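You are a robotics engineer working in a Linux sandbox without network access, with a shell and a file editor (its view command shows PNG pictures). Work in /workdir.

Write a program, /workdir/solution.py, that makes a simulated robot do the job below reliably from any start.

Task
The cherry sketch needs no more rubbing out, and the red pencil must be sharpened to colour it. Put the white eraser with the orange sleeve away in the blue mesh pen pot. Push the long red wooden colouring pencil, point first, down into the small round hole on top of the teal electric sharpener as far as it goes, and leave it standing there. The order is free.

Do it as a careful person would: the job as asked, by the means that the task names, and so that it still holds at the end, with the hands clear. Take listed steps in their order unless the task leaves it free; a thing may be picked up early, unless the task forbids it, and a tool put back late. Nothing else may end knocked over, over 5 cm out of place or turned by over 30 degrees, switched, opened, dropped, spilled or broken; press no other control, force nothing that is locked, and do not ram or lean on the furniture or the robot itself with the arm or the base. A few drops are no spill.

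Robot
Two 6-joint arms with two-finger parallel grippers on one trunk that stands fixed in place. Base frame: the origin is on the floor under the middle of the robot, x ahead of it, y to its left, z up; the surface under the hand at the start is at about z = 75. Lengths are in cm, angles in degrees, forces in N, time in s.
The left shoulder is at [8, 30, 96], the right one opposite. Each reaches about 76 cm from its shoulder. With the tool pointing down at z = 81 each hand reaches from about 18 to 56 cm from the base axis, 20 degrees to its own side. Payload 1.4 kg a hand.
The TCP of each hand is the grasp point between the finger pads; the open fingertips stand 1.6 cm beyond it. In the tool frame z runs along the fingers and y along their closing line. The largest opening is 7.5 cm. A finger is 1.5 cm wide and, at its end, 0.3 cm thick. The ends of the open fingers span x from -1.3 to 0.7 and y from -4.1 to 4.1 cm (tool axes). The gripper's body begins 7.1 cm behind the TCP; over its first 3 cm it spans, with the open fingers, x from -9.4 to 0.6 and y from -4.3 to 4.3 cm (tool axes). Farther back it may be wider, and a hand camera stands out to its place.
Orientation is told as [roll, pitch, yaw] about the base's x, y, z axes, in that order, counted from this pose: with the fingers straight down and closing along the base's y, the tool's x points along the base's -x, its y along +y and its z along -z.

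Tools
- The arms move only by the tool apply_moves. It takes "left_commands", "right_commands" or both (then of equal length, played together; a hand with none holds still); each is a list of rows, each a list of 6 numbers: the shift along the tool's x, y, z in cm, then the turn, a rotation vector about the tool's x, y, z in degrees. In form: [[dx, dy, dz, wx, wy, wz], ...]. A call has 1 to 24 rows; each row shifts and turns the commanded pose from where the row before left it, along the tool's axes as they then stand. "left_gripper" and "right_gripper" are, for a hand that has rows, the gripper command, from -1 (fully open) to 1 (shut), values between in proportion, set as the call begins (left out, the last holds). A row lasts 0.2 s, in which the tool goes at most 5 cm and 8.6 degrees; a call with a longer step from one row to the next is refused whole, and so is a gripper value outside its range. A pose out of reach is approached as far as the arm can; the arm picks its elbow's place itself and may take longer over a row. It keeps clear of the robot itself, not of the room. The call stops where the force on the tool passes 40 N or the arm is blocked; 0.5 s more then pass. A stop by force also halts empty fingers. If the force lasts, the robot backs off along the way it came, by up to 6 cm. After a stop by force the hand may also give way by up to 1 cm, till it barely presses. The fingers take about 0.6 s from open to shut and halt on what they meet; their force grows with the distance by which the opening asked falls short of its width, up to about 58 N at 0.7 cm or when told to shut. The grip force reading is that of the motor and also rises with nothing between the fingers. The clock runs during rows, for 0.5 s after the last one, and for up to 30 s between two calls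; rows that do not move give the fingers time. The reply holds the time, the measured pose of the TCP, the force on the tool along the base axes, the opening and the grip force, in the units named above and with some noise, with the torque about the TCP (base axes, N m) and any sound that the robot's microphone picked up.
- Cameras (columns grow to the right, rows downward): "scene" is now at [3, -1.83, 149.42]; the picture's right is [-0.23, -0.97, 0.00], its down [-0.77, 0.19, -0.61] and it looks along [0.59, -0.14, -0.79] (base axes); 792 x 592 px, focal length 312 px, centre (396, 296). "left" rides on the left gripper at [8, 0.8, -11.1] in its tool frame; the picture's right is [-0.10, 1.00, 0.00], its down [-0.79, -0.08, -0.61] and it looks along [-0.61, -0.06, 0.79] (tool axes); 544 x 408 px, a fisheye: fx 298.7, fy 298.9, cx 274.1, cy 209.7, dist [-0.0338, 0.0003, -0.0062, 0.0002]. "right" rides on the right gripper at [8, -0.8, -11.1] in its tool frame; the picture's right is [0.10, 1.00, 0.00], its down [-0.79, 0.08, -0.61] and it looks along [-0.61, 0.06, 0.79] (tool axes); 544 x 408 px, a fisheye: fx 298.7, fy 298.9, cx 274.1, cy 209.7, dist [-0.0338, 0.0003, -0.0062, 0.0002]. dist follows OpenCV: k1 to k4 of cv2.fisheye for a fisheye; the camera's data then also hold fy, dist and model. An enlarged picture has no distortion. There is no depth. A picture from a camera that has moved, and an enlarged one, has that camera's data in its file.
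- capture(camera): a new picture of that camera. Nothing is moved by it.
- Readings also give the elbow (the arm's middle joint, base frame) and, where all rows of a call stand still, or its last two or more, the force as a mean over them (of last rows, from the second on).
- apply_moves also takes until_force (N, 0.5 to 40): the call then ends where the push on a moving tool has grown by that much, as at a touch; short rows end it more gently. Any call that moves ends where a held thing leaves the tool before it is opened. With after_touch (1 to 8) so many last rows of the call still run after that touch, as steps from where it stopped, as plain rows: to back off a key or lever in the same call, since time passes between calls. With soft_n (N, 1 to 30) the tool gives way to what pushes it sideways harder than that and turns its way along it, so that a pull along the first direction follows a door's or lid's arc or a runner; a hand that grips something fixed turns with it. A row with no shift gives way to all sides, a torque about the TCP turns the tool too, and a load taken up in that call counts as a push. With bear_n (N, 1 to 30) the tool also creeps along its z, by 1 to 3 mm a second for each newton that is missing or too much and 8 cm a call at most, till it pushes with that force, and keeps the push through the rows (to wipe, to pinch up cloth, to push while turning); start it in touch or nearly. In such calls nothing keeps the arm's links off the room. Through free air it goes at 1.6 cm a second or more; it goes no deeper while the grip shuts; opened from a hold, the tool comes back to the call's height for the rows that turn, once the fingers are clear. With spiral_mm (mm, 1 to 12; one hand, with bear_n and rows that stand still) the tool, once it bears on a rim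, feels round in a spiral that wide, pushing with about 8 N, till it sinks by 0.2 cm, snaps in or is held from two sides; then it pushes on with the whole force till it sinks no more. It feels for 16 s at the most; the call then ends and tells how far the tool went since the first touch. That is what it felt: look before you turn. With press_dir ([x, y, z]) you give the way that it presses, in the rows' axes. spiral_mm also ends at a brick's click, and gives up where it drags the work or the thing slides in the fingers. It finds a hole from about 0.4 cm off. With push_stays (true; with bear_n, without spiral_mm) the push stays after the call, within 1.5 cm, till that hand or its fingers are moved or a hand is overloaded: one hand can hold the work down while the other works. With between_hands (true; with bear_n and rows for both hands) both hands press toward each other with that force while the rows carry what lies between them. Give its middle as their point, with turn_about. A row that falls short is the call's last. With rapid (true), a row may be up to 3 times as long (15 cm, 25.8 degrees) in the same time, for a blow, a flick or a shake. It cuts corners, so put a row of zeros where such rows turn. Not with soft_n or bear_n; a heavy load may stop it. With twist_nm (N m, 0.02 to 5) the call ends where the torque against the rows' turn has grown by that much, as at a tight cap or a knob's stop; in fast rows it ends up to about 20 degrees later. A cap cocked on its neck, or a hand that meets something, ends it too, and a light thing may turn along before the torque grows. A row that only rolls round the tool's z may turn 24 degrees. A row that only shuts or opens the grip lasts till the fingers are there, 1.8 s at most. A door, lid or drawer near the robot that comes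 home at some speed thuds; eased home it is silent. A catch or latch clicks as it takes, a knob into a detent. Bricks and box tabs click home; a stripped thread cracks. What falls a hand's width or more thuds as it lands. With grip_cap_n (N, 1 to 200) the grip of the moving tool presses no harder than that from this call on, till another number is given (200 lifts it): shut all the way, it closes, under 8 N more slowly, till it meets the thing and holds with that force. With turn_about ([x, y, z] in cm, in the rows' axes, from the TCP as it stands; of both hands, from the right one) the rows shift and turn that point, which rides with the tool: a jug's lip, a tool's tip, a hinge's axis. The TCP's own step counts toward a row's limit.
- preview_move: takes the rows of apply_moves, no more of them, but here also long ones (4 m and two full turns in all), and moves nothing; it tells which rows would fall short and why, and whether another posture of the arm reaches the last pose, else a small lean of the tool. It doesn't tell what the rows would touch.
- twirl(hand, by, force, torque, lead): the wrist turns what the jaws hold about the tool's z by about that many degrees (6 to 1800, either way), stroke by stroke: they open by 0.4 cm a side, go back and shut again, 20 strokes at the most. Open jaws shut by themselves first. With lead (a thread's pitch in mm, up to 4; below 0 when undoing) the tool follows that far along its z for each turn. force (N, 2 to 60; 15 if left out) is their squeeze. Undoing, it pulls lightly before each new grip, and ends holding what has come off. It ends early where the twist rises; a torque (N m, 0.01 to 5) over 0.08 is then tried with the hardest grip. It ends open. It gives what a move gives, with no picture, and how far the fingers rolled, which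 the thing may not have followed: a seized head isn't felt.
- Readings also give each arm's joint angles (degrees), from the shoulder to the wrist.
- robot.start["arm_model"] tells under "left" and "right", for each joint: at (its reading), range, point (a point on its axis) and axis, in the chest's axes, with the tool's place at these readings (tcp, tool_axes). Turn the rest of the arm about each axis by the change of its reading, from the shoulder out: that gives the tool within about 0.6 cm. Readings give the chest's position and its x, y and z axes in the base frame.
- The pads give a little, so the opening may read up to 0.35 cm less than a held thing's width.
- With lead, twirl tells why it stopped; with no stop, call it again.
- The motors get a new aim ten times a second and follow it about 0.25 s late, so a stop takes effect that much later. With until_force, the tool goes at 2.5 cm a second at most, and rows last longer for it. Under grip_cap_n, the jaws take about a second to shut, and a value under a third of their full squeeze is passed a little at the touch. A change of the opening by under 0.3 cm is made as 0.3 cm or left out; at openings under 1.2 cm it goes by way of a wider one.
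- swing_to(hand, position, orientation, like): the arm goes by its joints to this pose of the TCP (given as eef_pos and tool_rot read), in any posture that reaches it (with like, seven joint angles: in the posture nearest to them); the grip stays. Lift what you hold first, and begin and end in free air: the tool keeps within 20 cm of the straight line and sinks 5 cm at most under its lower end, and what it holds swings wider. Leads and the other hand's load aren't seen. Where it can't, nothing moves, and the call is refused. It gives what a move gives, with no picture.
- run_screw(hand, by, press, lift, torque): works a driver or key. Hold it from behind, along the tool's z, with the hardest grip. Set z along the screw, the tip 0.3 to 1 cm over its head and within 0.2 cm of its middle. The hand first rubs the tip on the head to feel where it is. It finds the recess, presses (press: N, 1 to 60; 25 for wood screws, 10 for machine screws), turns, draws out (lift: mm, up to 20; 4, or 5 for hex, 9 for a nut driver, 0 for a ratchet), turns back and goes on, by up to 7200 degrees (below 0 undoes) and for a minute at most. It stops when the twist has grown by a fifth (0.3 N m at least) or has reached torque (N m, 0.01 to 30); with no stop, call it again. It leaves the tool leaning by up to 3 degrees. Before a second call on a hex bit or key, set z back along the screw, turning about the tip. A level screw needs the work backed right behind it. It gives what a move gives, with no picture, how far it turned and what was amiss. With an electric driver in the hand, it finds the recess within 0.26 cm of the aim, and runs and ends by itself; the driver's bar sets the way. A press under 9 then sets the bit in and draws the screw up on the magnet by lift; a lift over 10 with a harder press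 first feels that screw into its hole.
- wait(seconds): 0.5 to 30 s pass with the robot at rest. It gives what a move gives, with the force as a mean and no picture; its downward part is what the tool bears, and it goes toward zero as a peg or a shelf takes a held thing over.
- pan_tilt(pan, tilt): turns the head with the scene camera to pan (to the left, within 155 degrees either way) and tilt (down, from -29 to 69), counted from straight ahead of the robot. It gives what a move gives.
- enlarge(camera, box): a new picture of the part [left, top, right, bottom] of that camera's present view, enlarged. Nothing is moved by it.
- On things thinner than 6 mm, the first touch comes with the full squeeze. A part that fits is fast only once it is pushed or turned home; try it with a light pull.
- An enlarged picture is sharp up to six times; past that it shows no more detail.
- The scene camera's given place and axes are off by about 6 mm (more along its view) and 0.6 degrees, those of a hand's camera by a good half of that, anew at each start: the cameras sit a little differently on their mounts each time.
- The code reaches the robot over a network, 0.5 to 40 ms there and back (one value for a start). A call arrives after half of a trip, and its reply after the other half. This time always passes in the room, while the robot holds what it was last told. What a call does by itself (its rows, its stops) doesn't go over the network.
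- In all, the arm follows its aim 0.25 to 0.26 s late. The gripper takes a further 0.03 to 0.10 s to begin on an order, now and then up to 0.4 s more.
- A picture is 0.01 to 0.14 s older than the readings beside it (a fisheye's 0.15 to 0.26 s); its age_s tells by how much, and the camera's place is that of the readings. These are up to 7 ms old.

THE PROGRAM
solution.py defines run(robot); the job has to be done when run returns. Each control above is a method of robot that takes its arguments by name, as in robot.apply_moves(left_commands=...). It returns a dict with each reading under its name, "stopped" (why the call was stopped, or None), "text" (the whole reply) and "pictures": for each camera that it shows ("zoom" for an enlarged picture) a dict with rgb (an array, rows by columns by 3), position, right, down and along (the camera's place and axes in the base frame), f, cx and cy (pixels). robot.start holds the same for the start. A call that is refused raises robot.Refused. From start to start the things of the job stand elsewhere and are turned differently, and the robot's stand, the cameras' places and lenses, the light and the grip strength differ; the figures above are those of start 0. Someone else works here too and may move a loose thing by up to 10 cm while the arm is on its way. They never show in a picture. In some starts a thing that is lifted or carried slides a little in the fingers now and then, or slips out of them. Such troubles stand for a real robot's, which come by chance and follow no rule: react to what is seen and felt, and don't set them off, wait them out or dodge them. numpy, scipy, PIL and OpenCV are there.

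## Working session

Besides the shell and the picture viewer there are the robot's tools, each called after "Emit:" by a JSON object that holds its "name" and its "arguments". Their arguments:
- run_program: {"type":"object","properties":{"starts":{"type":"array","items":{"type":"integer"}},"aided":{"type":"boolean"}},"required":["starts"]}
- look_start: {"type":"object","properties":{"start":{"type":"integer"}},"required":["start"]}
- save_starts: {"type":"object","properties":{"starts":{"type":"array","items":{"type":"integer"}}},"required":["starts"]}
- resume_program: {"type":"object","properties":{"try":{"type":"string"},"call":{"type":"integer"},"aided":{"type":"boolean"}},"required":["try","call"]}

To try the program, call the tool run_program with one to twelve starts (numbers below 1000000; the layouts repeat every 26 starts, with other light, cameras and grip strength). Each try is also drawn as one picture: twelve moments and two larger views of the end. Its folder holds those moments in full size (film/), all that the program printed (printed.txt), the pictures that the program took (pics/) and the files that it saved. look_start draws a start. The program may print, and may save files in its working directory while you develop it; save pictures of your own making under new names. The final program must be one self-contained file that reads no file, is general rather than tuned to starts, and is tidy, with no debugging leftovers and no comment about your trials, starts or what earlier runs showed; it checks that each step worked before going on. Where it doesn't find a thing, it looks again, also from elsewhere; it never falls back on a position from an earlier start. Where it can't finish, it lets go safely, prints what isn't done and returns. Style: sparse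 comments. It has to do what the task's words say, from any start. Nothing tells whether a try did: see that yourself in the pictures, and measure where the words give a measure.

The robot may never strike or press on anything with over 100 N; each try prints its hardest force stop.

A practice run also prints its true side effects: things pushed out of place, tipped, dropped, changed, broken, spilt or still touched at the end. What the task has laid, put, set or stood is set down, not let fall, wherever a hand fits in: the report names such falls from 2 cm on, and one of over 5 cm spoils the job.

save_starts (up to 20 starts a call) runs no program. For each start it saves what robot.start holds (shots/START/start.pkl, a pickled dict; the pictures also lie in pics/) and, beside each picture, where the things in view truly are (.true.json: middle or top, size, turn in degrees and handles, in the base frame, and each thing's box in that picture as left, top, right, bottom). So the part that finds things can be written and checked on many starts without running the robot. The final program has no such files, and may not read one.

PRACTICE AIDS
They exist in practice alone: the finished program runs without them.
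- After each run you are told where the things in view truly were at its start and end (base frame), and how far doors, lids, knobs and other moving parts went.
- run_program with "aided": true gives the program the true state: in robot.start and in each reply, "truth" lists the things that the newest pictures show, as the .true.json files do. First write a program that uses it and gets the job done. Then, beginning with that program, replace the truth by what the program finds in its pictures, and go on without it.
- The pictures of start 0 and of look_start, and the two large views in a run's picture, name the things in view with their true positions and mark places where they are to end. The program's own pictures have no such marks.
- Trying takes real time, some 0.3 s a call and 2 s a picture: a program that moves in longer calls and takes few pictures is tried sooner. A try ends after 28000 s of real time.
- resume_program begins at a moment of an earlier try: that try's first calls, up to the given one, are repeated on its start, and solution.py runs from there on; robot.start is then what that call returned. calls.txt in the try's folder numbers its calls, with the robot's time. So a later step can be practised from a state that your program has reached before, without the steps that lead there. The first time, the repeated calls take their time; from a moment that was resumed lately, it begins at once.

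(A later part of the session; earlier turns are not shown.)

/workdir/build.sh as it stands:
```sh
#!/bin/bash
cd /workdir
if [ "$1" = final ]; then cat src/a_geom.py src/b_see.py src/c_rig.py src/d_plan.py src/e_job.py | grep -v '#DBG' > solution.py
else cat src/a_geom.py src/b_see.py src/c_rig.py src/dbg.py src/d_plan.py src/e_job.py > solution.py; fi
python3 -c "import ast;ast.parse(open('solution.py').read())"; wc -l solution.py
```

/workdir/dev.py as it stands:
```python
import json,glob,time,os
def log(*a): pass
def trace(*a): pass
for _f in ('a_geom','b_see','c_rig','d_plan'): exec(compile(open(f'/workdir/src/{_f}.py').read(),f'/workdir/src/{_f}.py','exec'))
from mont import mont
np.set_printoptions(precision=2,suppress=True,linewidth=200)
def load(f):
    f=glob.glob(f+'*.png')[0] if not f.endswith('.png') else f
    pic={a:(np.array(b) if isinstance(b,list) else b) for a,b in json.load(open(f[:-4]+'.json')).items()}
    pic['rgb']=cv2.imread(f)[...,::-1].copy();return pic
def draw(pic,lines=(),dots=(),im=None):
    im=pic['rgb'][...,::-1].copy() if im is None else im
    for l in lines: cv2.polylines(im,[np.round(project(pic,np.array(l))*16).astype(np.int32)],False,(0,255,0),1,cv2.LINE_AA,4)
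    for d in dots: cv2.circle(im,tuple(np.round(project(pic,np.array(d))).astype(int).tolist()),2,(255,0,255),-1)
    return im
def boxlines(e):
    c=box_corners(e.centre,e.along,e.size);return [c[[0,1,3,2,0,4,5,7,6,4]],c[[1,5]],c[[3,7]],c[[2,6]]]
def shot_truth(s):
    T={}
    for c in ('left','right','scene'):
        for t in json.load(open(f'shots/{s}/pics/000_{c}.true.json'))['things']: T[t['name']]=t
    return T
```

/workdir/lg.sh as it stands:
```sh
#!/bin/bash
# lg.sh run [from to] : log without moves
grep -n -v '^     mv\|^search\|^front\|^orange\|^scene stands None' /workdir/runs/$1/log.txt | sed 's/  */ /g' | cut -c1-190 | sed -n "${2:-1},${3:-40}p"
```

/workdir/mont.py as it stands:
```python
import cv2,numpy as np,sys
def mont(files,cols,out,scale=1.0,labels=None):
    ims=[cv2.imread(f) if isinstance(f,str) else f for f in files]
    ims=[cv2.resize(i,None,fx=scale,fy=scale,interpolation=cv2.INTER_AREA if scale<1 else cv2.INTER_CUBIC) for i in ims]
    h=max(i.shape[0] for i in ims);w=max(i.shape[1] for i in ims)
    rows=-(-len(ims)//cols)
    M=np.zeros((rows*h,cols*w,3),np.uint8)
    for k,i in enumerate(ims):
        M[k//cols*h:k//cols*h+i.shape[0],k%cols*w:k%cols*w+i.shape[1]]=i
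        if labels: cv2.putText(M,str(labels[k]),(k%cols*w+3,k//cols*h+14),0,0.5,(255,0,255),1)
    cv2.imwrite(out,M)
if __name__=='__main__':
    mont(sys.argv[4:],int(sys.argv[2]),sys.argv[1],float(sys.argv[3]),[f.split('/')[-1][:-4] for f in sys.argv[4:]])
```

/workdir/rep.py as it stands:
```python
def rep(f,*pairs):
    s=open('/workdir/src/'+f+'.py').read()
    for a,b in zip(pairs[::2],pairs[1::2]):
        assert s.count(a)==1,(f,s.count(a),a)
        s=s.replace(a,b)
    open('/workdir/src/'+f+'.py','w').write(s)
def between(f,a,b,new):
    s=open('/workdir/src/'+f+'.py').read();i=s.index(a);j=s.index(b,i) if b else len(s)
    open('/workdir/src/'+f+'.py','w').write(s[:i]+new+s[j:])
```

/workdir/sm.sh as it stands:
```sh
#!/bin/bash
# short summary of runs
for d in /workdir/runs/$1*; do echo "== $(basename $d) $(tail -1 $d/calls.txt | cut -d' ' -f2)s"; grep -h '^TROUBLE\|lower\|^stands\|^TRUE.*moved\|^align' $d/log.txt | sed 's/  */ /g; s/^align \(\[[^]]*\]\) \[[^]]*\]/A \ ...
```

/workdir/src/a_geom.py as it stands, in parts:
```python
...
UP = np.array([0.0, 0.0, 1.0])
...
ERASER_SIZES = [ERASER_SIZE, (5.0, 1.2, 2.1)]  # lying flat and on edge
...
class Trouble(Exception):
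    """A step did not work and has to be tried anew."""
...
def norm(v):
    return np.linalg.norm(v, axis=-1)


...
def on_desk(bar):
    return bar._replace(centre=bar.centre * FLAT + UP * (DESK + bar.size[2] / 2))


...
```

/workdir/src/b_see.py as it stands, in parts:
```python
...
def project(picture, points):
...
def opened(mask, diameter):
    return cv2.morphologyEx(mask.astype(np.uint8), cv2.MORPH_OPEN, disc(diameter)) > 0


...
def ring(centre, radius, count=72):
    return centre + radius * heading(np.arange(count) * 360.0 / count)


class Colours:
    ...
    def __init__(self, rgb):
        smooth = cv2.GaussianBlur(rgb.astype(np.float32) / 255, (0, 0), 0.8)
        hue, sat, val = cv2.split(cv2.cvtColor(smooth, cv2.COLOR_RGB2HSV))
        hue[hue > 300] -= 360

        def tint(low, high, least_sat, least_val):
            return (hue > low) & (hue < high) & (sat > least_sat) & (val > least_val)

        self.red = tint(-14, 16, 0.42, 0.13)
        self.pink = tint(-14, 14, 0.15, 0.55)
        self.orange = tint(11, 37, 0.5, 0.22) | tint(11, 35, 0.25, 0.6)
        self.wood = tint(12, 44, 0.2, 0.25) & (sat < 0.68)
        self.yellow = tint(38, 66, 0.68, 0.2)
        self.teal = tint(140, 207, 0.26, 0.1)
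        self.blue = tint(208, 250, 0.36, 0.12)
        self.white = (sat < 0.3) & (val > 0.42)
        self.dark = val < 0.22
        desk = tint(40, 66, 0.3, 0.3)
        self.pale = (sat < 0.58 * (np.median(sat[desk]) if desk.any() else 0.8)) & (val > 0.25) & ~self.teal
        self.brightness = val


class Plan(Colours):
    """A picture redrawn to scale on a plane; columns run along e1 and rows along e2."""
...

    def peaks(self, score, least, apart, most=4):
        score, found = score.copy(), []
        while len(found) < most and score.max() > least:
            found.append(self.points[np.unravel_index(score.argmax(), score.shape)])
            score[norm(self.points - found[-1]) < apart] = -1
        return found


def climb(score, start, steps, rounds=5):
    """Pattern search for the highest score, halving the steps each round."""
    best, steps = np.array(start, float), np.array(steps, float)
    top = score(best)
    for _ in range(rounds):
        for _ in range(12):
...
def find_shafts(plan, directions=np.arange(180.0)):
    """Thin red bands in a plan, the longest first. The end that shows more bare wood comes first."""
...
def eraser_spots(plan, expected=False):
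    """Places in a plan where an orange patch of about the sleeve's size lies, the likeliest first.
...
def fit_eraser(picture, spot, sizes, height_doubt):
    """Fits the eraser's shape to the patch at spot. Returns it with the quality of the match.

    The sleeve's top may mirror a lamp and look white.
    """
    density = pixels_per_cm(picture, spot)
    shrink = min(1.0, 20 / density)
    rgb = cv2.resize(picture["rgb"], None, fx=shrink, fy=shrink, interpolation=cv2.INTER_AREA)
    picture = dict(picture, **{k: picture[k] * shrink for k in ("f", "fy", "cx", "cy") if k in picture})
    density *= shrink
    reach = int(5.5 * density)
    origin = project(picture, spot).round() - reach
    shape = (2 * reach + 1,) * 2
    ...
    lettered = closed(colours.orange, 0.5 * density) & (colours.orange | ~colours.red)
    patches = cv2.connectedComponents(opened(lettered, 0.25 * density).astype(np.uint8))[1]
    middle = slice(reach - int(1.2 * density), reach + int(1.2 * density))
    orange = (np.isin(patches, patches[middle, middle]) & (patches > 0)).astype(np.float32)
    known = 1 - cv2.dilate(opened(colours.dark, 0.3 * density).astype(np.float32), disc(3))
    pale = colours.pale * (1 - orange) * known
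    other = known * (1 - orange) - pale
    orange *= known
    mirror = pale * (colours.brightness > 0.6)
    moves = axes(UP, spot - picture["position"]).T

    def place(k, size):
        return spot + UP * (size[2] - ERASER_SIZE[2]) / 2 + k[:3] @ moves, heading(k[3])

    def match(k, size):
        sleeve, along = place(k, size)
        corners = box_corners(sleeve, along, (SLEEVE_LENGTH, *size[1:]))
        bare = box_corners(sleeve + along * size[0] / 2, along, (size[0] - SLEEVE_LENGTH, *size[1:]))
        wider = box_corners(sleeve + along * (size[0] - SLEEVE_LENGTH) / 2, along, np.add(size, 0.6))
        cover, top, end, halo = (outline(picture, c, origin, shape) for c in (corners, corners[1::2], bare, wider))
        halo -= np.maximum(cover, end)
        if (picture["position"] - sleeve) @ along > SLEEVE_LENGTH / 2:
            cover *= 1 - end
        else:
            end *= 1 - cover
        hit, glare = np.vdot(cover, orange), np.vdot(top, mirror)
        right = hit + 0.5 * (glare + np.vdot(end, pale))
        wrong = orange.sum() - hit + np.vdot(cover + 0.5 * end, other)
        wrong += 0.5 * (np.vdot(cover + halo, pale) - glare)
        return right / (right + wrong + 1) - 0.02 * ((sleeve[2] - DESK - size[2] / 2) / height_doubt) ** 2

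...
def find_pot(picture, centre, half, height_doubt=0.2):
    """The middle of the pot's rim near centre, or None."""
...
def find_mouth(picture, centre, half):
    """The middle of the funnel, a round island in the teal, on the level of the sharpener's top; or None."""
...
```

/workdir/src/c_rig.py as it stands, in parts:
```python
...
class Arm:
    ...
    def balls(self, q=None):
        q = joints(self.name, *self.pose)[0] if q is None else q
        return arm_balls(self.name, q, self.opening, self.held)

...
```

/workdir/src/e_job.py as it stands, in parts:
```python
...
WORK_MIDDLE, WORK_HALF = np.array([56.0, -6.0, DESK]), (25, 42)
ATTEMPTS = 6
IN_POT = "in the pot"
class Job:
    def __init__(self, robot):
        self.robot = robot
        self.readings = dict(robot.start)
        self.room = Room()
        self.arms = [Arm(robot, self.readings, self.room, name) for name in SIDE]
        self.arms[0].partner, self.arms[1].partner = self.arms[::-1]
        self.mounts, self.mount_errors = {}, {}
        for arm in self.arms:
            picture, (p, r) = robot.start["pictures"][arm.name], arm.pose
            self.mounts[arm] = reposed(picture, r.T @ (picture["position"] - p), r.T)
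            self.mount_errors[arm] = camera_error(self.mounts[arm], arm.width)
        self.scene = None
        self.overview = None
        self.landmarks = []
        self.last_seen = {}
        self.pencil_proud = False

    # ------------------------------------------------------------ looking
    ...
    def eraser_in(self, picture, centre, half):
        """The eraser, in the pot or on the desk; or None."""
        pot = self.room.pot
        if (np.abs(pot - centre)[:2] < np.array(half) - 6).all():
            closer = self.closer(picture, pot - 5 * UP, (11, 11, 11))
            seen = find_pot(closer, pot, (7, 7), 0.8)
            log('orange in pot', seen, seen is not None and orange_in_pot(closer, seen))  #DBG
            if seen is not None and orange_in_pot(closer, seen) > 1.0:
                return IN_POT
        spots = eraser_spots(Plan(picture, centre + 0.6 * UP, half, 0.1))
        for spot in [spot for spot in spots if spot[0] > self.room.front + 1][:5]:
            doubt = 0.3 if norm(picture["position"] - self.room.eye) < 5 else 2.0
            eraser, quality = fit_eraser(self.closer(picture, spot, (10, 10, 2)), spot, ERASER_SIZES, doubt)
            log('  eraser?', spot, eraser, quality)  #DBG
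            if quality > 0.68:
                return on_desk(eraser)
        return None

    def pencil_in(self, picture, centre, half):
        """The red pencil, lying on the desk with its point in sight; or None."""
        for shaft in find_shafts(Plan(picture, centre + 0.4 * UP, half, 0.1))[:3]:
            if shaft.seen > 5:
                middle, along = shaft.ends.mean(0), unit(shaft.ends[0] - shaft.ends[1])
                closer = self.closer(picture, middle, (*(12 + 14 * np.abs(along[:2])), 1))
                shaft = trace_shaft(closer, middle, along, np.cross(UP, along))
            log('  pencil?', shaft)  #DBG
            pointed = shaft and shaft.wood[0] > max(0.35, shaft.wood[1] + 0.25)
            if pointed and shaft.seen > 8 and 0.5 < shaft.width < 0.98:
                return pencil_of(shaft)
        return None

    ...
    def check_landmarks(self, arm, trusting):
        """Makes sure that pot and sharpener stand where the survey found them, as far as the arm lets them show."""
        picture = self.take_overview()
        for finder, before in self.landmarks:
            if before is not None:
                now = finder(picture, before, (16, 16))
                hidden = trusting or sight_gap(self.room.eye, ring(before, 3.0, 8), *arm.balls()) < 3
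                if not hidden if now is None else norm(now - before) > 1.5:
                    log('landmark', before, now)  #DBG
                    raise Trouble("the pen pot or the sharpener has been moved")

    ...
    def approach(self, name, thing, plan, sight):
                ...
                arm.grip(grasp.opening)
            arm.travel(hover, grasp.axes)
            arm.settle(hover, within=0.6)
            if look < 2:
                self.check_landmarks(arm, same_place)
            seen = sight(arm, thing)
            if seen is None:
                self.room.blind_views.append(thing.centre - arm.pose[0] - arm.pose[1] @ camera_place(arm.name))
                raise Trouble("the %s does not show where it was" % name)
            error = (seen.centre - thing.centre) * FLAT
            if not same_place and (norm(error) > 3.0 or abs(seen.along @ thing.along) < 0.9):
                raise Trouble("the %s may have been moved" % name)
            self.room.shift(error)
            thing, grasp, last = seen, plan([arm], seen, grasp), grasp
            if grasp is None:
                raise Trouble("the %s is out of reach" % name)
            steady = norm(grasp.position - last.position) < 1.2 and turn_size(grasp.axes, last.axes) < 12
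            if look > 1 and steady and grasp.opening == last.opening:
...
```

View /workdir/m.png

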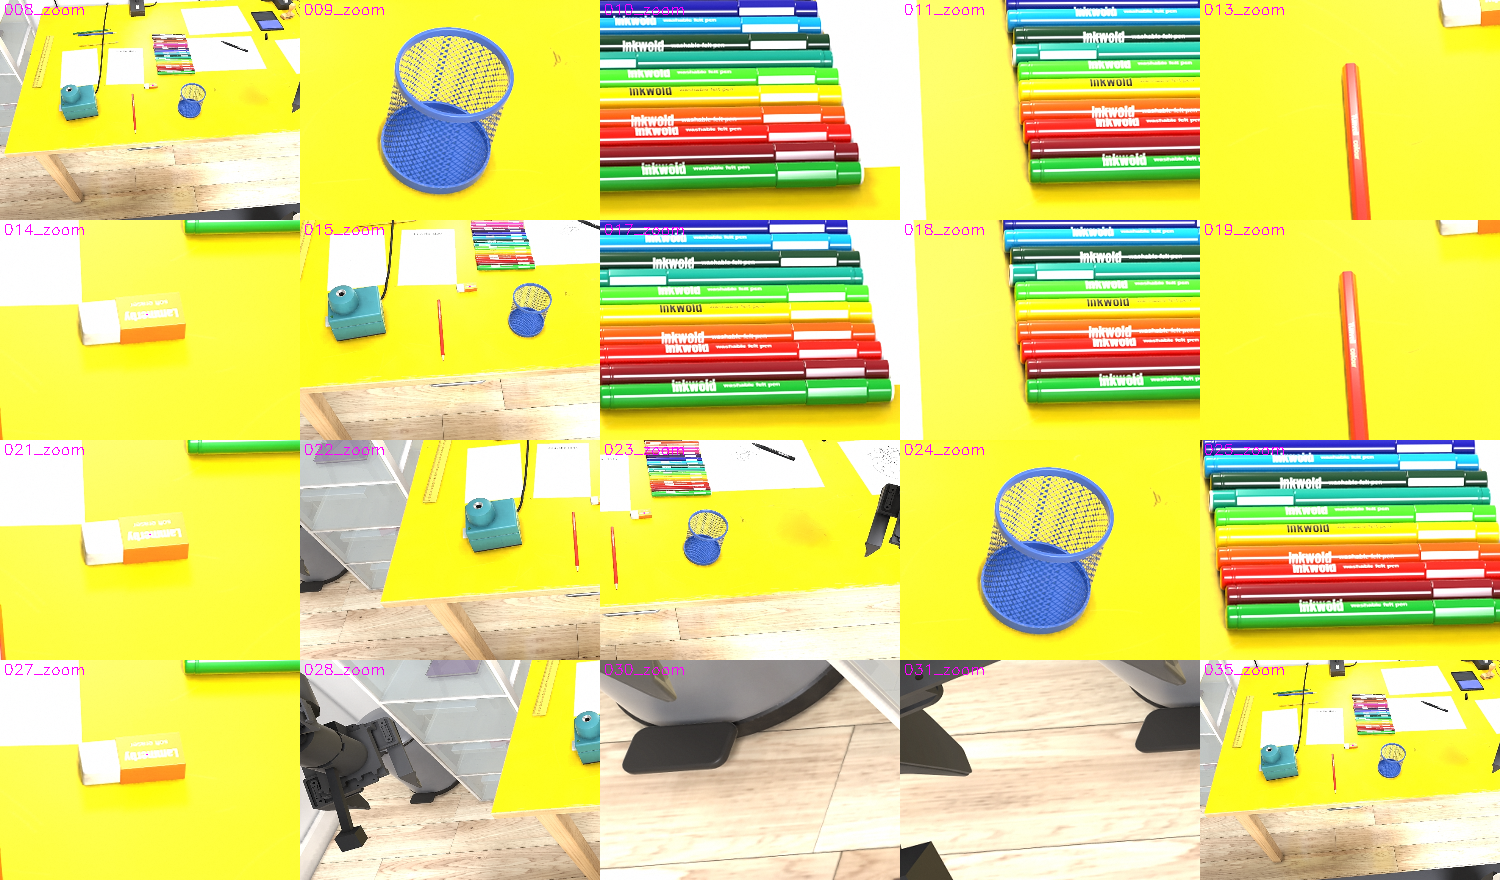

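```bash
cd /workdir && cat t16.py; cat > t36.py <<'E'
from dev import *
R='runs/024_start3007/pics/'
p=load(R+'014_zoom.png');print(p['rgb'].shape)
h,w=p['rgb'].shape[:2]
for name,(x,y) in dict(top=(.5,.37),top2=(.45,.365),top3=(.58,.39),front=(.5,.5),desk=(.75,.4),desk2=(.5,.28),desk3=(.4,.6),end=(.33,.45),paper=(.1,.2)).items():
    print(name,p['rgb'][int(y*h)-2:int(y*h)+3,int(x*w)-2:int(x*w)+3].reshape(-1,3).mean(0))
e,q=fit_eraser(p,np.array([64.14,-9.17,75.6]),ERASER_SIZES,0.3);print(e,q)
ov=load(R+'028_zoom.png');sp=eraser_spots(Plan(ov,np.array([54,44,75.6]),(27,22),0.1));print(sp)
ims=[draw(p,boxlines(e))]
for n in('030','031'):
    B=load(R+n)
    for s in sp:
        uv=project(B,s)
        if (abs(uv-np.array(B['rgb'].shape[1::-1])/2)<60).all():
            e,q=fit_eraser(B,s,ERASER_SIZES,0.3);print(n,s,e.centre,q)
ims.append(draw(B,boxlines(e)))
mont(ims,2,'m.png',1)
E
python3 t36.py
```

```text
from dev import *
import pickle,sys
old={}
exec('def log(*a): pass\n'+open('src_before_glare/a_geom.py').read()+open('src_before_glare/b_see.py').read(),old)
cases=pickle.load(open('eraser_cases.pkl','rb'))
cases+=[(f'runs/018_start69/pics/{n:03d}_right.png',f'runs/018_start69/pics/{n+1:03d}_zoom.png',np.array([65.4,-9.1,75.6]),92) for n in (15,27)]
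cases+=[(f'runs/018_start65/pics/059_right.png',)*2+(np.array([68,-4.3,75.6]),173)]
def sight(ns,a,b,c,**kw):
    for spot in ns['eraser_spots'](ns['Plan'](a,c,(9,9),0.08),**kw)[:3]:
        e,q=ns['fit_eraser'](b,spot,ERASER_SIZES,max(1.2,0.09*norm(a["position"]-spot)) if kw else 1.2)
        if q>0.6: return e,q
    return None,0
ims=[]
for a,b,c,yaw in cases:
    A,B=load(a),load(b);t=time.time()
    e,q=sight(globals(),A,B,c,expected=True);t=time.time()-t;e0,q0=sight(old,A,B,c)
    f=lambda e:'None' if e is None else '%s %4.0f %s'%(e.centre-c,(np.degrees(np.arctan2(e.along[1],e.along[0]))-yaw+180)%360-180,'EDGE' if e.size[2]>2 else '')
    diff=e is None or e0 is None or norm(e.centre-e0.centre)>0.35 or angle(e.along,e0.along)>4 or q<0.75
    if diff:
        print(a[5:16],a[-13:-4],f(e),'%.2f'%q,'|',f(e0),'%.2f'%q0,'%.1fs'%t)
        ims.append(cv2.resize(draw(B,boxlines(e) if e else []),(272,204)))
mont(ims,6,'/tmp/m.png')
(592, 792, 3)
top [254.8  254.36 206.48]
top2 [254.24 254.16 134.24]
top3 [254.68 249.36 117.32]
front [254.92 149.28  37.44]
desk [254.56 254.92  74.8 ]
desk2 [254.84 254.68  88.4 ]
desk3 [254.8  254.6   29.32]
end [254.8 254.6 254.8]
paper [254.64 254.44 254.68]
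Bar(centre=array([64.55, -8.27, 76.02]), along=array([0.1 , 0.99, 0.  ]), size=(5.0, 1.2, 2.1), down=array([-0., -0., -1.])) 0.5441528476768632
[array([30.65, 46.97, 75.6 ]), array([38.25, 43.65, 75.6 ]), array([44.16, 52.  , 75.6 ]), array([43.8 , 62.06, 75.6 ]), array([43.1 , 64.63, 75.6 ])]
030 [44.16 52.   75.6 ] [44.6  51.57 76.04] 0.5689314194310592
031 [43.8  62.06 75.6 ] [43.06 60.12 75.59] 0.7013920906832745
```

View /workdir/m.png

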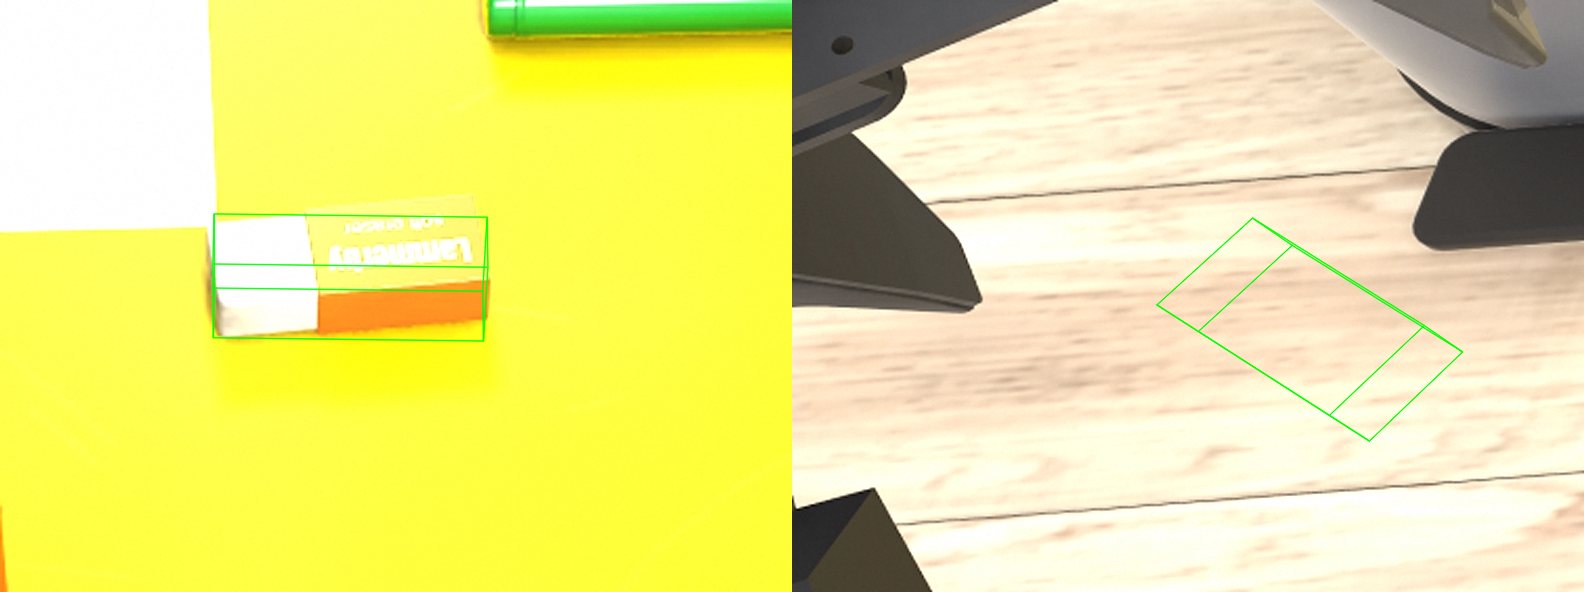

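```bash
cd /workdir && cp src/b_see.py /tmp/b_see_old.py && python3 - <<'E'
from rep import *
rep('b_see',"""        self.brightness = val
""","""        self.burnt = (smooth[..., 0] > 0.97) & (smooth[..., 1] > 0.7)
        self.brightness = val
""",
"""    mirror = pale * (colours.brightness > 0.6)
""","""    mirror, burnt = pale * (colours.brightness > 0.6), other * colours.burnt
""",
"""        wrong = orange.sum() - hit + np.vdot(cover + 0.5 * end, other)
""","""        wrong = orange.sum() - hit + np.vdot(cover + 0.5 * end, other) - 0.9 * np.vdot(top * cover, burnt)
""",
"""    The sleeve's top may mirror a lamp and look white.
""","""    The sleeve's top may mirror a lamp and look white, or be so bright that it looks yellow.
""",
"""    def peaks(self, score""","""    def on_desk(self, point):
        \"\"\"Whether a point of a level plan lies well within the outline of the yellow desk top.\"\"\"
        top = self.points[opened(self.yellow, 1.5 / self.cell)][:, :2].astype(np.float32)
        return len(top) > 2 and cv2.pointPolygonTest(cv2.convexHull(top), point[:2].tolist(), True) > 1

    def peaks(self, score""")
rep('e_job',"""        spots = eraser_spots(Plan(picture, centre + 0.6 * UP, half, 0.1))
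        for spot in [spot for spot in spots if spot[0] > self.room.front + 1][:5]:
""","""        plan = Plan(picture, centre + 0.6 * UP, half, 0.1)
        for spot in [spot for spot in eraser_spots(plan) if plan.on_desk(spot) and not self.misleads(spot)][:7]:
""",
"""        for shaft in find_shafts(Plan(picture, centre + 0.4 * UP, half, 0.1))[:3]:
""","""        plan = Plan(picture, centre + 0.4 * UP, half, 0.1)
        for shaft in [shaft for shaft in find_shafts(plan) if plan.on_desk(shaft.ends.mean(0))][:3]:
""",
"""            if pointed and shaft.seen > 8 and 0.5 < shaft.width < 0.98:
""","""            if pointed and shaft.seen > 8 and 0.5 < shaft.width < 0.98 and not self.misleads(shaft.ends.mean(0)):
""",
"""                return found
        raise Trouble("the %s was not found" % name)
""","""                return found
        self.empty_places = []
        raise Trouble("the %s was not found" % name)

    def misleads(self, place):
        \"\"\"Whether a hand has looked here more than once in vain.\"\"\"
        return sum(norm(place - empty) < 3 for empty in self.empty_places) > 1
""",
"        self.last_seen = {}\n","        self.last_seen = {}\n        self.empty_places = []\n",
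"""                raise Trouble("the %s does not show where it was" % name)
""","""                self.empty_places.append(self.last_seen[name])
                raise Trouble("the %s does not show where it was" % name)
""",
"ATTEMPTS = 6","ATTEMPTS = 8")
E
python3 t36.py | tail -4; python3 t16.py
```

```text
Bar(centre=array([65.18, -8.29, 75.62]), along=array([0., 1., 0.]), size=(5.0, 2.1, 1.2), down=array([-0., -0., -1.])) 0.8199206757818018
[array([30.65, 46.97, 75.6 ]), array([38.25, 43.65, 75.6 ]), array([44.16, 52.  , 75.6 ]), array([43.8 , 62.06, 75.6 ]), array([43.1 , 64.63, 75.6 ])]
030 [44.16 52.   75.6 ] [44.6  51.57 76.04] 0.5689314194310592
031 [43.8  62.06 75.6 ] [43.06 60.12 75.59] 0.7013920906832745
010_start47 /089_left None 0.00 | None 0.00 0.0s
018_start56 019_right [ 0.75 -0.13 -0.46]   -3  0.95 | [ 0.94 -0.27 -0.74]   -4  0.95 2.6s
018_start56 023_right [ 0.77 -0.21 -0.45]   -3  0.95 | [ 1.11 -0.45 -0.78]   -3  0.91 2.6s
018_start65 /025_left [ 0.36 -1.31 -1.43]    2  0.95 | [ 0.11 -1.1  -1.14]    2  0.72 3.1s
018_start65 /053_left [ 0.25 -1.25 -1.34]    2  0.95 | [ 0.03 -1.06 -1.09]    2  0.70 2.7s
018_start65 /109_left [ 0.32 -1.3  -1.39]    2  0.95 | [-0.04 -1.02 -1.01]    2  0.70 1.8s
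018_start68 015_right [ 1.13  0.32 -2.01]    0  0.92 | [ 0.81  0.1  -1.72]    0  0.87 2.1s
018_start69 015_right [-1.12 -1.53 -4.03]    2  0.76 | None 0.00 4.6s
018_start69 027_right [-0.94 -1.58 -4.13]    4  0.76 | None 0.00 2.5s
018_start65 059_right [ 8.6   1.22 -1.55]    2  0.84 | None 0.00 2.4s
```

Emit:
{"name": "save_starts", "arguments": {"starts": [5000,5001,5002,5003,5004,5005,5006,5007,5008,5009,5010,5011,5012,5013,5014,5015,5016,5017,5018,5019]}}

```text
shots/5000: start.pkl, pics/000_scene.true.json, pics/000_right.true.json, pics/000_left.true.json
shots/5001: start.pkl, pics/000_scene.true.json, pics/000_right.true.json, pics/000_left.true.json
shots/5002: start.pkl, pics/000_scene.true.json, pics/000_right.true.json, pics/000_left.true.json
shots/5003: start.pkl, pics/000_scene.true.json, pics/000_right.true.json, pics/000_left.true.json
shots/5004: start.pkl, pics/000_scene.true.json, pics/000_right.true.json, pics/000_left.true.json
shots/5005: start.pkl, pics/000_scene.true.json, pics/000_right.true.json, pics/000_left.true.json
shots/5006: start.pkl, pics/000_scene.true.json, pics/000_right.true.json, pics/000_left.true.json
shots/5007: start.pkl, pics/000_scene.true.json, pics/000_right.true.json, pics/000_left.true.json
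shots/5008: start.pkl, pics/000_scene.true.json, pics/000_right.true.json, pics/000_left.true.json
shots/5009: start.pkl, pics/000_scene.true.json, pics/000_right.true.json, pics/000_left.true.json
shots/5010: start.pkl, pics/000_scene.true.json, pics/000_right.true.json, pics/000_left.true.json
shots/5011: start.pkl, pics/000_scene.true.json, pics/000_right.true.json, pics/000_left.true.json
shots/5012: start.pkl, pics/000_scene.true.json, pics/000_right.true.json, pics/000_left.true.json
shots/5013: start.pkl, pics/000_scene.true.json, pics/000_right.true.json, pics/000_left.true.json
shots/5014: start.pkl, pics/000_scene.true.json, pics/000_right.true.json, pics/000_left.true.json
shots/5015: start.pkl, pics/000_scene.true.json, pics/000_right.true.json, pics/000_left.true.json
shots/5016: start.pkl, pics/000_scene.true.json, pics/000_right.true.json, pics/000_left.true.json
shots/5017: start.pkl, pics/000_scene.true.json, pics/000_right.true.json, pics/000_left.true.json
shots/5018: start.pkl, pics/000_scene.true.json, pics/000_right.true.json, pics/000_left.true.json
shots/5019: start.pkl, pics/000_scene.true.json, pics/000_right.true.json, pics/000_left.true.json
```

```bash
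cd /workdir && cat > t37.py <<'E'
from dev import *
import sys
W=np.array([56.,-6,75])
for s in (3003,):
    R=f'runs/024_start{s}/'
    print(open(R+'calls.txt').read()[:0])
    ims=[];lab=[]
    for f in sorted(glob.glob(R+'pics/*_zoom.png')):
        p=load(f)
        if norm(p['position']-[3,0,149])<8 and p['f']<900:
            a,b=find_pot(p,W,(25,42)),find_mouth(p,W,(25,42))
            a2=find_pot(p,np.array([62.6,-38.6,84.8]),(16,16));b2=find_mouth(p,np.array([46.4,23.7,86.8]),(16,16))
            print(f[-12:-4],a,b,a2,b2)
            if a2 is None or b2 is None or norm(a2-[62.6,-38.6,84.8])>2:
                ims.append(draw(p,[np.vstack([ring(a2,4)]*2)[:73]] if a2 is not None else []));lab.append(f[-12:-4])
    if ims: mont(ims[:4],2,'m.png',0.9,lab)
E
python3 t37.py
```

```text
008_zoom [ 64.36 -39.26  84.82] [47.71 23.58 86.8 ] [ 64.36 -39.27  84.83] [47.71 23.58 86.8 ]
020_zoom None [47.71 23.58 86.8 ] None [47.71 23.58 86.8 ]
024_zoom [ 64.36 -39.26  84.82] [47.71 23.58 86.8 ] [ 64.36 -39.27  84.83] [47.71 23.58 86.8 ]
032_zoom None [47.71 23.58 86.8 ] None [47.71 23.58 86.8 ]
038_zoom [ 64.37 -39.27  84.83] [47.72 23.58 86.8 ] [ 64.37 -39.28  84.84] [47.72 23.58 86.8 ]
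112_zoom [ 64.36 -39.34  84.84] [47.71 23.58 86.8 ] [ 64.35 -39.31  84.84] [47.71 23.58 86.8 ]
119_zoom None [47.71 23.58 86.8 ] None [47.71 23.58 86.8 ]
124_zoom None [47.71 23.58 86.8 ] None [47.71 23.58 86.8 ]
127_zoom [ 64.36 -39.34  84.84] [47.71 23.57 86.8 ] [ 64.34 -39.33  84.84] [47.71 23.57 86.8 ]
133_zoom None [47.71 23.58 86.8 ] None [47.71 23.58 86.8 ]
138_zoom None [47.71 23.58 86.8 ] None [47.71 23.58 86.8 ]
168_zoom [ 64.34 -39.3   84.85] [47.71 23.58 86.8 ] [ 64.35 -39.31  84.84] [47.71 23.58 86.8 ]
170_zoom [ 64.33 -39.32  84.85] [47.71 23.58 86.8 ] [ 64.34 -39.33  84.84] [47.71 23.58 86.8 ]
176_zoom None [47.71 23.58 86.8 ] None [47.71 23.58 86.8 ]
179_zoom [ 64.34 -39.3   84.85] [47.71 23.58 86.8 ] [ 64.35 -39.31  84.84] [47.71 23.58 86.8 ]
183_zoom None [47.71 23.58 86.8 ] None [47.71 23.58 86.8 ]
187_zoom [ 64.33 -39.32  84.85] [47.71 23.58 86.8 ] [ 64.34 -39.33  84.84] [47.71 23.58 86.8 ]
253_zoom [ 64.34 -39.3   84.85] [47.73 23.58 86.8 ] [ 64.35 -39.31  84.84] [47.73 23.58 86.8 ]
255_zoom [ 64.33 -39.32  84.85] [47.73 23.58 86.8 ] [ 64.35 -39.31  84.84] [47.73 23.58 86.8 ]
257_zoom [ 64.33 -39.32  84.85] [47.73 23.58 86.8 ] [ 64.34 -39.33  84.84] [47.73 23.58 86.8 ]
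```

View /workdir/m.png

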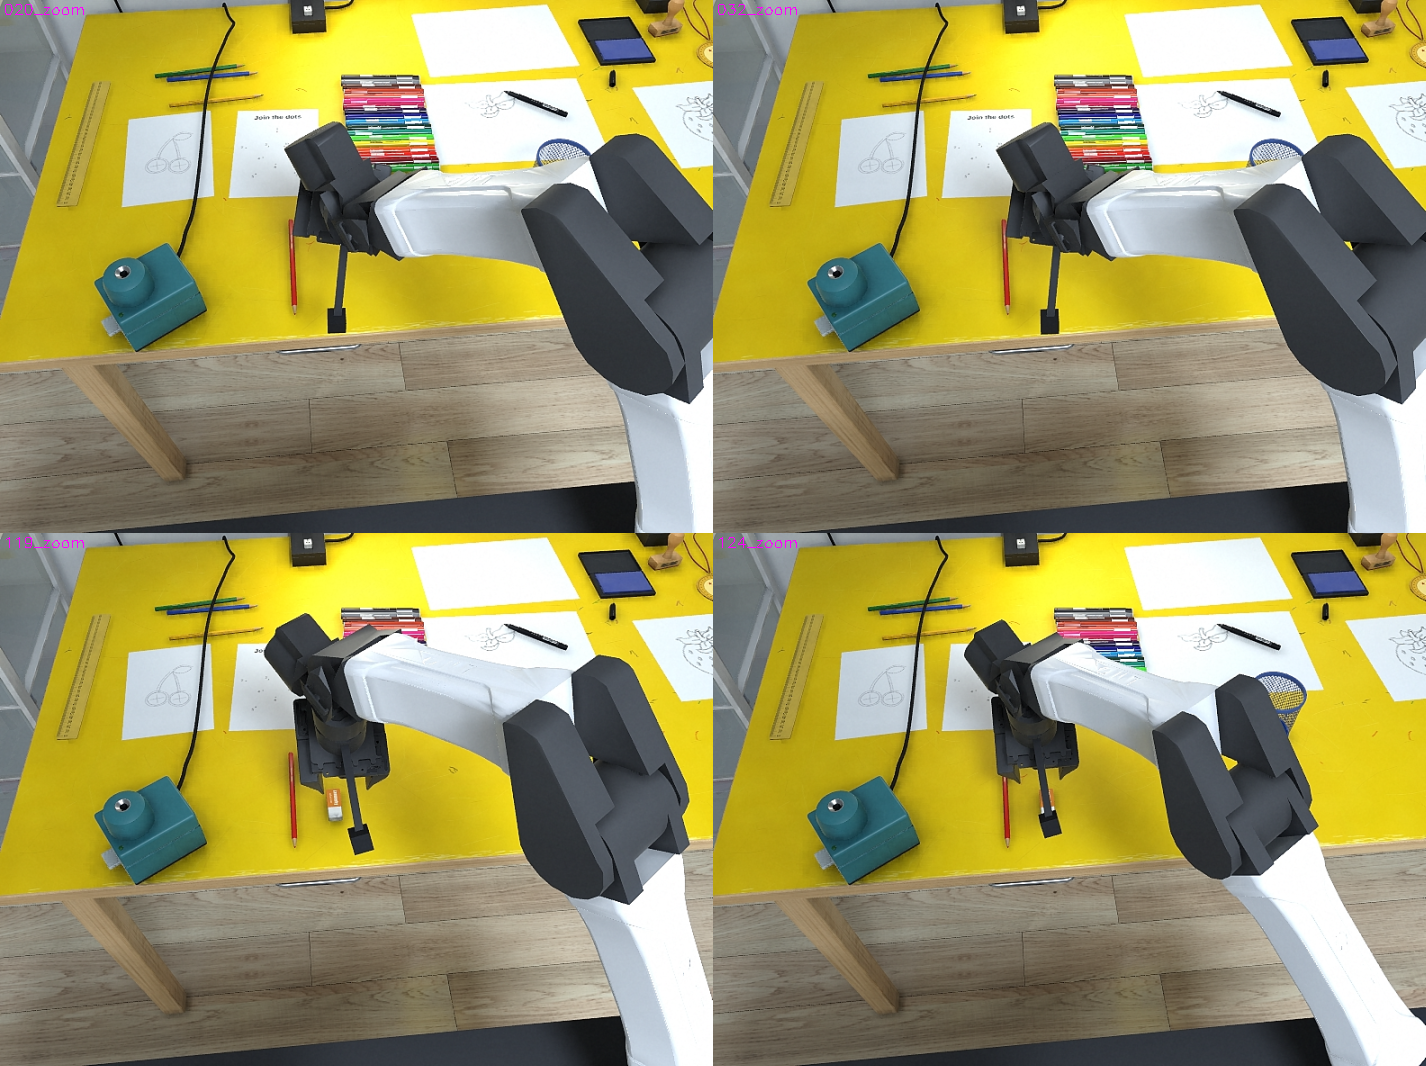

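```bash
cd /workdir && python3 - <<'E'
from rep import *
rep('e_job',"ring(before, 3.0, 8), *arm.balls()) < 3","ring(before, 3.0, 8), *arm.balls()) < 7")
E
./build.sh
```

```text
1739 solution.py
```

Emit:
{"name": "run_program", "arguments": {"starts": [3003,3007,2995,3001], "aided": true}}

```text
start 3003: the program ran to its end; ended at 219 s after 153 calls; force stops 0; side effects: none; picture: runs/026_start3003/film.png
truly, at the start (base frame, cm): eraser middle [68.0, -4.3, 75.6], turned 173.0 degrees; pen pot middle [62.6, -38.6, 79.9], turned -38.0 degrees; blunt colouring pencil middle [53.4, 3.0, 75.4], turned -90.0 degrees; sharpener's mouth top [46.4, 23.7, 83.0], turned -148.0 degrees; electric pencil sharpener middle [47.3, 22.2, 80.9], turned -148.0 degrees; shavings tray middle [45.7, 24.8, 77.7], turned -148.0 degrees; felt pen cap middle [71.1, -20.1, 75.6], turned -3.0 degrees; wine felt pen cap middle [72.5, -20.3, 75.6], turned 87.0 degrees; felt pen cap middle [73.9, -20.2, 75.6], turned -3.0 degrees; felt pen middle [71.4, -14.4, 75.6], turned -3.0 degrees; felt pen cap middle [75.2, -20.1, 75.6], turned -3.0 degrees; wine felt pen middle [72.8, -14.5, 75.6], turned 87.0 degrees; felt pen cap middle [76.8, -20.3, 75.6], turned -3.0 degrees; felt pen middle [74.2, -14.4, 75.6], turned -3.0 degrees; pencil sketch of cherries middle [78.5, 23.5, 75.0], its own corners [[67.5, 30.1, 75.0], [68.5, 15.4, 75.0], [89.5, 16.9, 75.0], [88.5, 31.6, 75.0]], 100% lying open; lime felt pen cap middle [78.1, -20.4, 75.6], turned -4.0 degrees
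truly, at the end (base frame, cm): eraser middle [62.0, -38.4, 76.0], turned 179.0 degrees; pen pot middle [62.6, -38.6, 79.9], turned -38.0 degrees; blunt colouring pencil middle [46.4, 23.2, 91.6], turned -37.0 degrees; sharpener's mouth top [46.4, 23.7, 83.0], turned -148.0 degrees; shavings tray middle [45.7, 24.8, 77.7], turned -148.0 degrees; electric pencil sharpener middle [47.3, 22.2, 80.9], turned -148.0 degrees
truly, parts that move: left table drawer slides from 0 (shut) to 320 (open) mm: 0 at the start, 0 to 0 on the way, 0 at the end
Done.

start 3007: the program ran to its end; ended at 266 s after 203 calls; force stops 0; side effects: none; picture: runs/026_start3007/film.png
truly, at the start (base frame, cm): eraser middle [65.4, -9.1, 75.6], turned 92.0 degrees; pen pot middle [53.7, -21.7, 79.9], turned 128.0 degrees; blunt colouring pencil middle [53.4, -2.0, 75.4], turned -90.0 degrees; sharpener's mouth top [56.5, 18.1, 83.0], turned -173.0 degrees; shavings tray middle [56.3, 19.4, 77.7], turned -173.0 degrees; electric pencil sharpener middle [56.7, 16.3, 80.9], turned -173.0 degrees; felt pen cap middle [71.1, -25.1, 75.6], turned -3.0 degrees; wine felt pen cap middle [72.5, -25.3, 75.6], turned 87.0 degrees; felt pen middle [71.4, -19.4, 75.6], turned -3.0 degrees; felt pen cap middle [73.9, -25.2, 75.6], turned -3.0 degrees; wine felt pen middle [72.8, -19.5, 75.6], turned 87.0 degrees; felt pen cap middle [75.2, -25.1, 75.6], turned -3.0 degrees; felt pen middle [74.2, -19.4, 75.6], turned -3.0 degrees; felt pen cap middle [76.8, -25.3, 75.6], turned -3.0 degrees; felt pen middle [75.6, -19.4, 75.6], turned -3.0 degrees; lime felt pen cap middle [78.1, -25.4, 75.6], turned -4.0 degrees
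truly, at the end (base frame, cm): eraser middle [53.9, -21.5, 76.0], turned -139.0 degrees; pen pot middle [53.7, -21.6, 79.9], turned 128.0 degrees; blunt colouring pencil middle [56.5, 17.5, 91.6], turned -51.0 degrees; sharpener's mouth top [56.5, 18.1, 83.0], turned -173.0 degrees; electric pencil sharpener middle [56.7, 16.3, 80.9], turned -173.0 degrees
truly, parts that move: left table drawer slides from 0 (shut) to 320 (open) mm: 0 at the start, 0 to 0 on the way, 0 at the end
Starting over: the fingers missed the eraser
Starting over: the right hand has lost what it held
Done.

start 2995: the program ran to its end; ended at 160 s after 112 calls; force stops 0; side effects: none; picture: runs/026_start2995/film.png
truly, at the start (base frame, cm): eraser middle [65.4, -24.6, 75.6], turned 130.0 degrees; pen pot middle [50.4, -19.9, 79.9], turned 169.0 degrees; blunt colouring pencil middle [53.4, -2.0, 75.4], turned -90.0 degrees; sharpener's mouth top [49.5, 17.2, 83.0], turned -94.0 degrees; shavings tray middle [48.2, 17.3, 77.7], turned -94.0 degrees; electric pencil sharpener middle [51.3, 17.1, 80.9], turned -94.0 degrees; felt pen cap middle [71.1, -25.1, 75.6], turned -3.0 degrees; wine felt pen cap middle [72.5, -25.3, 75.6], turned 87.0 degrees; felt pen middle [71.4, -19.4, 75.6], turned -3.0 degrees; felt pen cap middle [73.9, -25.2, 75.6], turned -3.0 degrees; wine felt pen middle [72.8, -19.5, 75.6], turned 87.0 degrees; felt pen cap middle [75.2, -25.1, 75.6], turned -3.0 degrees; felt pen middle [74.2, -19.4, 75.6], turned -3.0 degrees; felt pen cap middle [76.8, -25.3, 75.6], turned -3.0 degrees; felt pen middle [75.6, -19.4, 75.6], turned -3.0 degrees; lime felt pen cap middle [78.1, -25.4, 75.6], turned -4.0 degrees
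truly, at the end (base frame, cm): eraser middle [49.6, -20.2, 76.0], turned -171.0 degrees; pen pot middle [50.4, -19.9, 79.9], turned 169.0 degrees; blunt colouring pencil middle [49.8, 16.8, 91.6], turned -42.0 degrees; sharpener's mouth top [49.5, 17.2, 83.0], turned -94.0 degrees; electric pencil sharpener middle [51.3, 17.0, 80.9], turned -94.0 degrees; shavings tray middle [48.2, 17.3, 77.7], turned -94.0 degrees; felt pen cap middle [71.1, -25.1, 75.6], turned -3.0 degrees
truly, parts that move: left table drawer slides from 0 (shut) to 320 (open) mm: 0 at the start, 0 to 0 on the way, 0 at the end
Done.

start 3001: the program ran to its end; ended at 185 s after 121 calls; force stops 0; side effects: none; picture: runs/026_start3001/film.png
truly, at the start (base frame, cm): eraser middle [57.7, -6.7, 75.6], turned 124.0 degrees; pen pot middle [60.4, -21.4, 79.9], turned 149.0 degrees; blunt colouring pencil middle [53.4, 3.0, 75.4], turned -90.0 degrees; sharpener's mouth top [58.6, 9.6, 83.0], turned -90.0 degrees; shavings tray middle [57.3, 9.6, 77.7], turned -90.0 degrees; electric pencil sharpener middle [60.4, 9.6, 80.9], turned -90.0 degrees; felt pen cap middle [71.1, -20.1, 75.6], turned -3.0 degrees; wine felt pen cap middle [72.5, -20.3, 75.6], turned 87.0 degrees; felt pen cap middle [73.9, -20.2, 75.6], turned -3.0 degrees; felt pen middle [71.4, -14.4, 75.6], turned -3.0 degrees; felt pen cap middle [75.2, -20.1, 75.6], turned -3.0 degrees; wine felt pen middle [72.8, -14.5, 75.6], turned 87.0 degrees; felt pen cap middle [76.8, -20.3, 75.6], turned -3.0 degrees; felt pen middle [74.2, -14.4, 75.6], turned -3.0 degrees; lime felt pen cap middle [78.1, -20.4, 75.6], turned -4.0 degrees; felt pen middle [75.6, -14.4, 75.6], turned -3.0 degrees
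truly, at the end (base frame, cm): eraser middle [60.4, -22.0, 76.0], turned -154.0 degrees; pen pot middle [60.2, -21.7, 79.9], turned 150.0 degrees; blunt colouring pencil middle [59.1, 9.3, 91.6], turned -104.0 degrees; sharpener's mouth top [58.6, 9.6, 83.0], turned -90.0 degrees; shavings tray middle [57.3, 9.6, 77.7], turned -90.0 degrees; electric pencil sharpener middle [60.4, 9.6, 80.9], turned -90.0 degrees
truly, parts that move: left table drawer slides from 0 (shut) to 320 (open) mm: 0 at the start, 0 to 0 on the way, 0 at the end
Done.
```

```bash
cd /workdir && ./sm.sh 025 1000
```

```text
== 025* s
tail: cannot open '/workdir/runs/025*/calls.txt' for reading: No such file or directory
grep: /workdir/runs/025*/log.txt: No such file or directory
```

```bash
cd /workdir && ./sm.sh 026_start3007 1200; ./lg.sh 026_start3007 5 48
```

```text
== 026_start3007 266.0s
 off -1.62; off 0.04; off -0.10;TRUE eraser [67.00 -9.30 75.60] 0 moved 1.4 64.20;TROUBLE the fingers missed the eraser; off -1.61; off -0.03; off -0.01;TRUE eraser [67.90 -9.30 75.80] 12 moved 0.7 128.90;TROUBLE the right hand has lost what it held; off -1.06; off 0.01;TRUE blunt co [53.70 -2.60 75.40] 90 moved 0.7 188.70;A [1.09 -2.24 3.59] 0.70;A [-0.03 0.31 0.97] 1.67;A [-0.04 0.17 1.01] 1.38; off 1.54;stands [0.08 -1.46 13.05] -0.17;

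13: eraser? [58.76 -1.13 75.60] [58.78 -1.34 76.05]@-1 edge 0.49
14: eraser? [64.14 -9.22 75.60] [65.18 -8.29 75.53]@91 0.82
16:grasp right 14.73 [64.58 -8.76 77.16] 51.41 5.50 [-0.21 -13.00 11.00]
19: sight eraser [64.67 -8.52 74.26]@94 0.92
20:grasp right 15.18 [64.09 -9.01 77.16] 51.41 5.50 [0.00 0.00 6.00]
23: sight eraser [65.36 -9.50 73.53]@94 0.90
24:grasp right 15.28 [64.78 -10.01 77.16] 51.41 5.50 [0.00 0.00 3.00]
27: sight eraser [65.98 -9.92 73.76]@92 0.87
38: lower: off -1.62
39:grasp right 15.89 [65.37 -10.39 77.16] 51.41 5.50 [0.00 0.00 1.38]
42: sight eraser [66.11 -9.66 75.34]@92 0.87
50: lower: off 0.04
55: lower: off -0.10
56:TRUE eraser [67.00 -9.30 75.60] 0 moved 1.4 64.20 [66.47 -9.85 75.58]
59:TROUBLE the fingers missed the eraser
66: eraser? [58.74 -1.12 75.60] [58.76 -1.33 76.05]@-1 edge 0.48
67: eraser? [65.54 -8.98 75.60] [66.78 -8.45 75.58]@73 0.82
69:grasp right 15.07 [66.07 -9.90 77.16] 51.41 5.50 [-2.10 -13.63 11.00]
72: sight eraser [66.41 -7.90 73.91]@72 0.88
73:grasp right 14.42 [65.68 -9.34 77.16] 51.41 5.50 [0.00 0.00 6.00]
76: sight eraser [67.15 -9.97 73.74]@72 0.89
77:grasp right 15.36 [66.43 -11.42 77.16] 51.41 5.50 [0.00 0.00 3.00]
80: sight eraser [67.72 -9.83 73.60]@72 0.86
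91: lower: off -1.61
92:grasp right 16.75 [66.99 -11.27 77.16] 51.41 5.50 [0.00 0.00 1.39]
96: sight eraser [68.16 -9.85 75.37]@71 0.88
105: lower: off -0.03
110: lower: off -0.01
111:TRUE eraser [67.90 -9.30 75.80] 12 moved 0.7 128.90 [67.89 -11.22 75.41]
115: held eraser [0.00 0.00 0.00]
116:pot [54.65 -22.35 84.87] [52.93 -22.39 84.09] 1.21 [54.21 -22.42 83.40] 20.00
118:pot [52.93 -22.39 84.09] [52.77 -22.37 83.92] 1.21 [52.49 -22.47 82.61] 20.00
120: relax right [0.01 0.00 0.01]
121:TROUBLE the right hand has lost what it held
133: pencil? ([61.87 -1.14 75.40 46.23 -1.11 75.40] 0.60 15.40 [-0.48 -0.50])
135: pencil? ([61.87 -1.14 75.40 46.23 -1.11 75.40] 0.65 15.05 [-0.49 -0.50])
142: pencil? ([45.83 -1.73 75.40 60.92 -1.23 75.40] 0.80 15.05 [1.00 -0.50])
145:grasp right 2.13 [47.92 -1.66 76.73] 20.00 3.60 [-4.00 -0.13 11.00]
148: sight pencil ([44.69 -4.23 75.40 56.63 -3.95 75.40] 0.45 9.20 [1.00 0.98])
149:grasp right 2.28 [46.78 -4.18 76.73] 20.00 3.60 [0.00 0.00 6.00]
151: sight pencil ([45.24 -4.14 75.40 53.49 -4.11 75.40] 0.50 8.05 [1.00 0.75])
152:grasp right 2.41 [47.33 -4.13 76.73] 20.00 3.60 [0.00 0.00 3.00]
154: sight pencil ([45.54 -3.99 75.40 53.49 -3.96 75.40] 0.55 7.50 [1.00 0.88])
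164: lower: off -1.06
```

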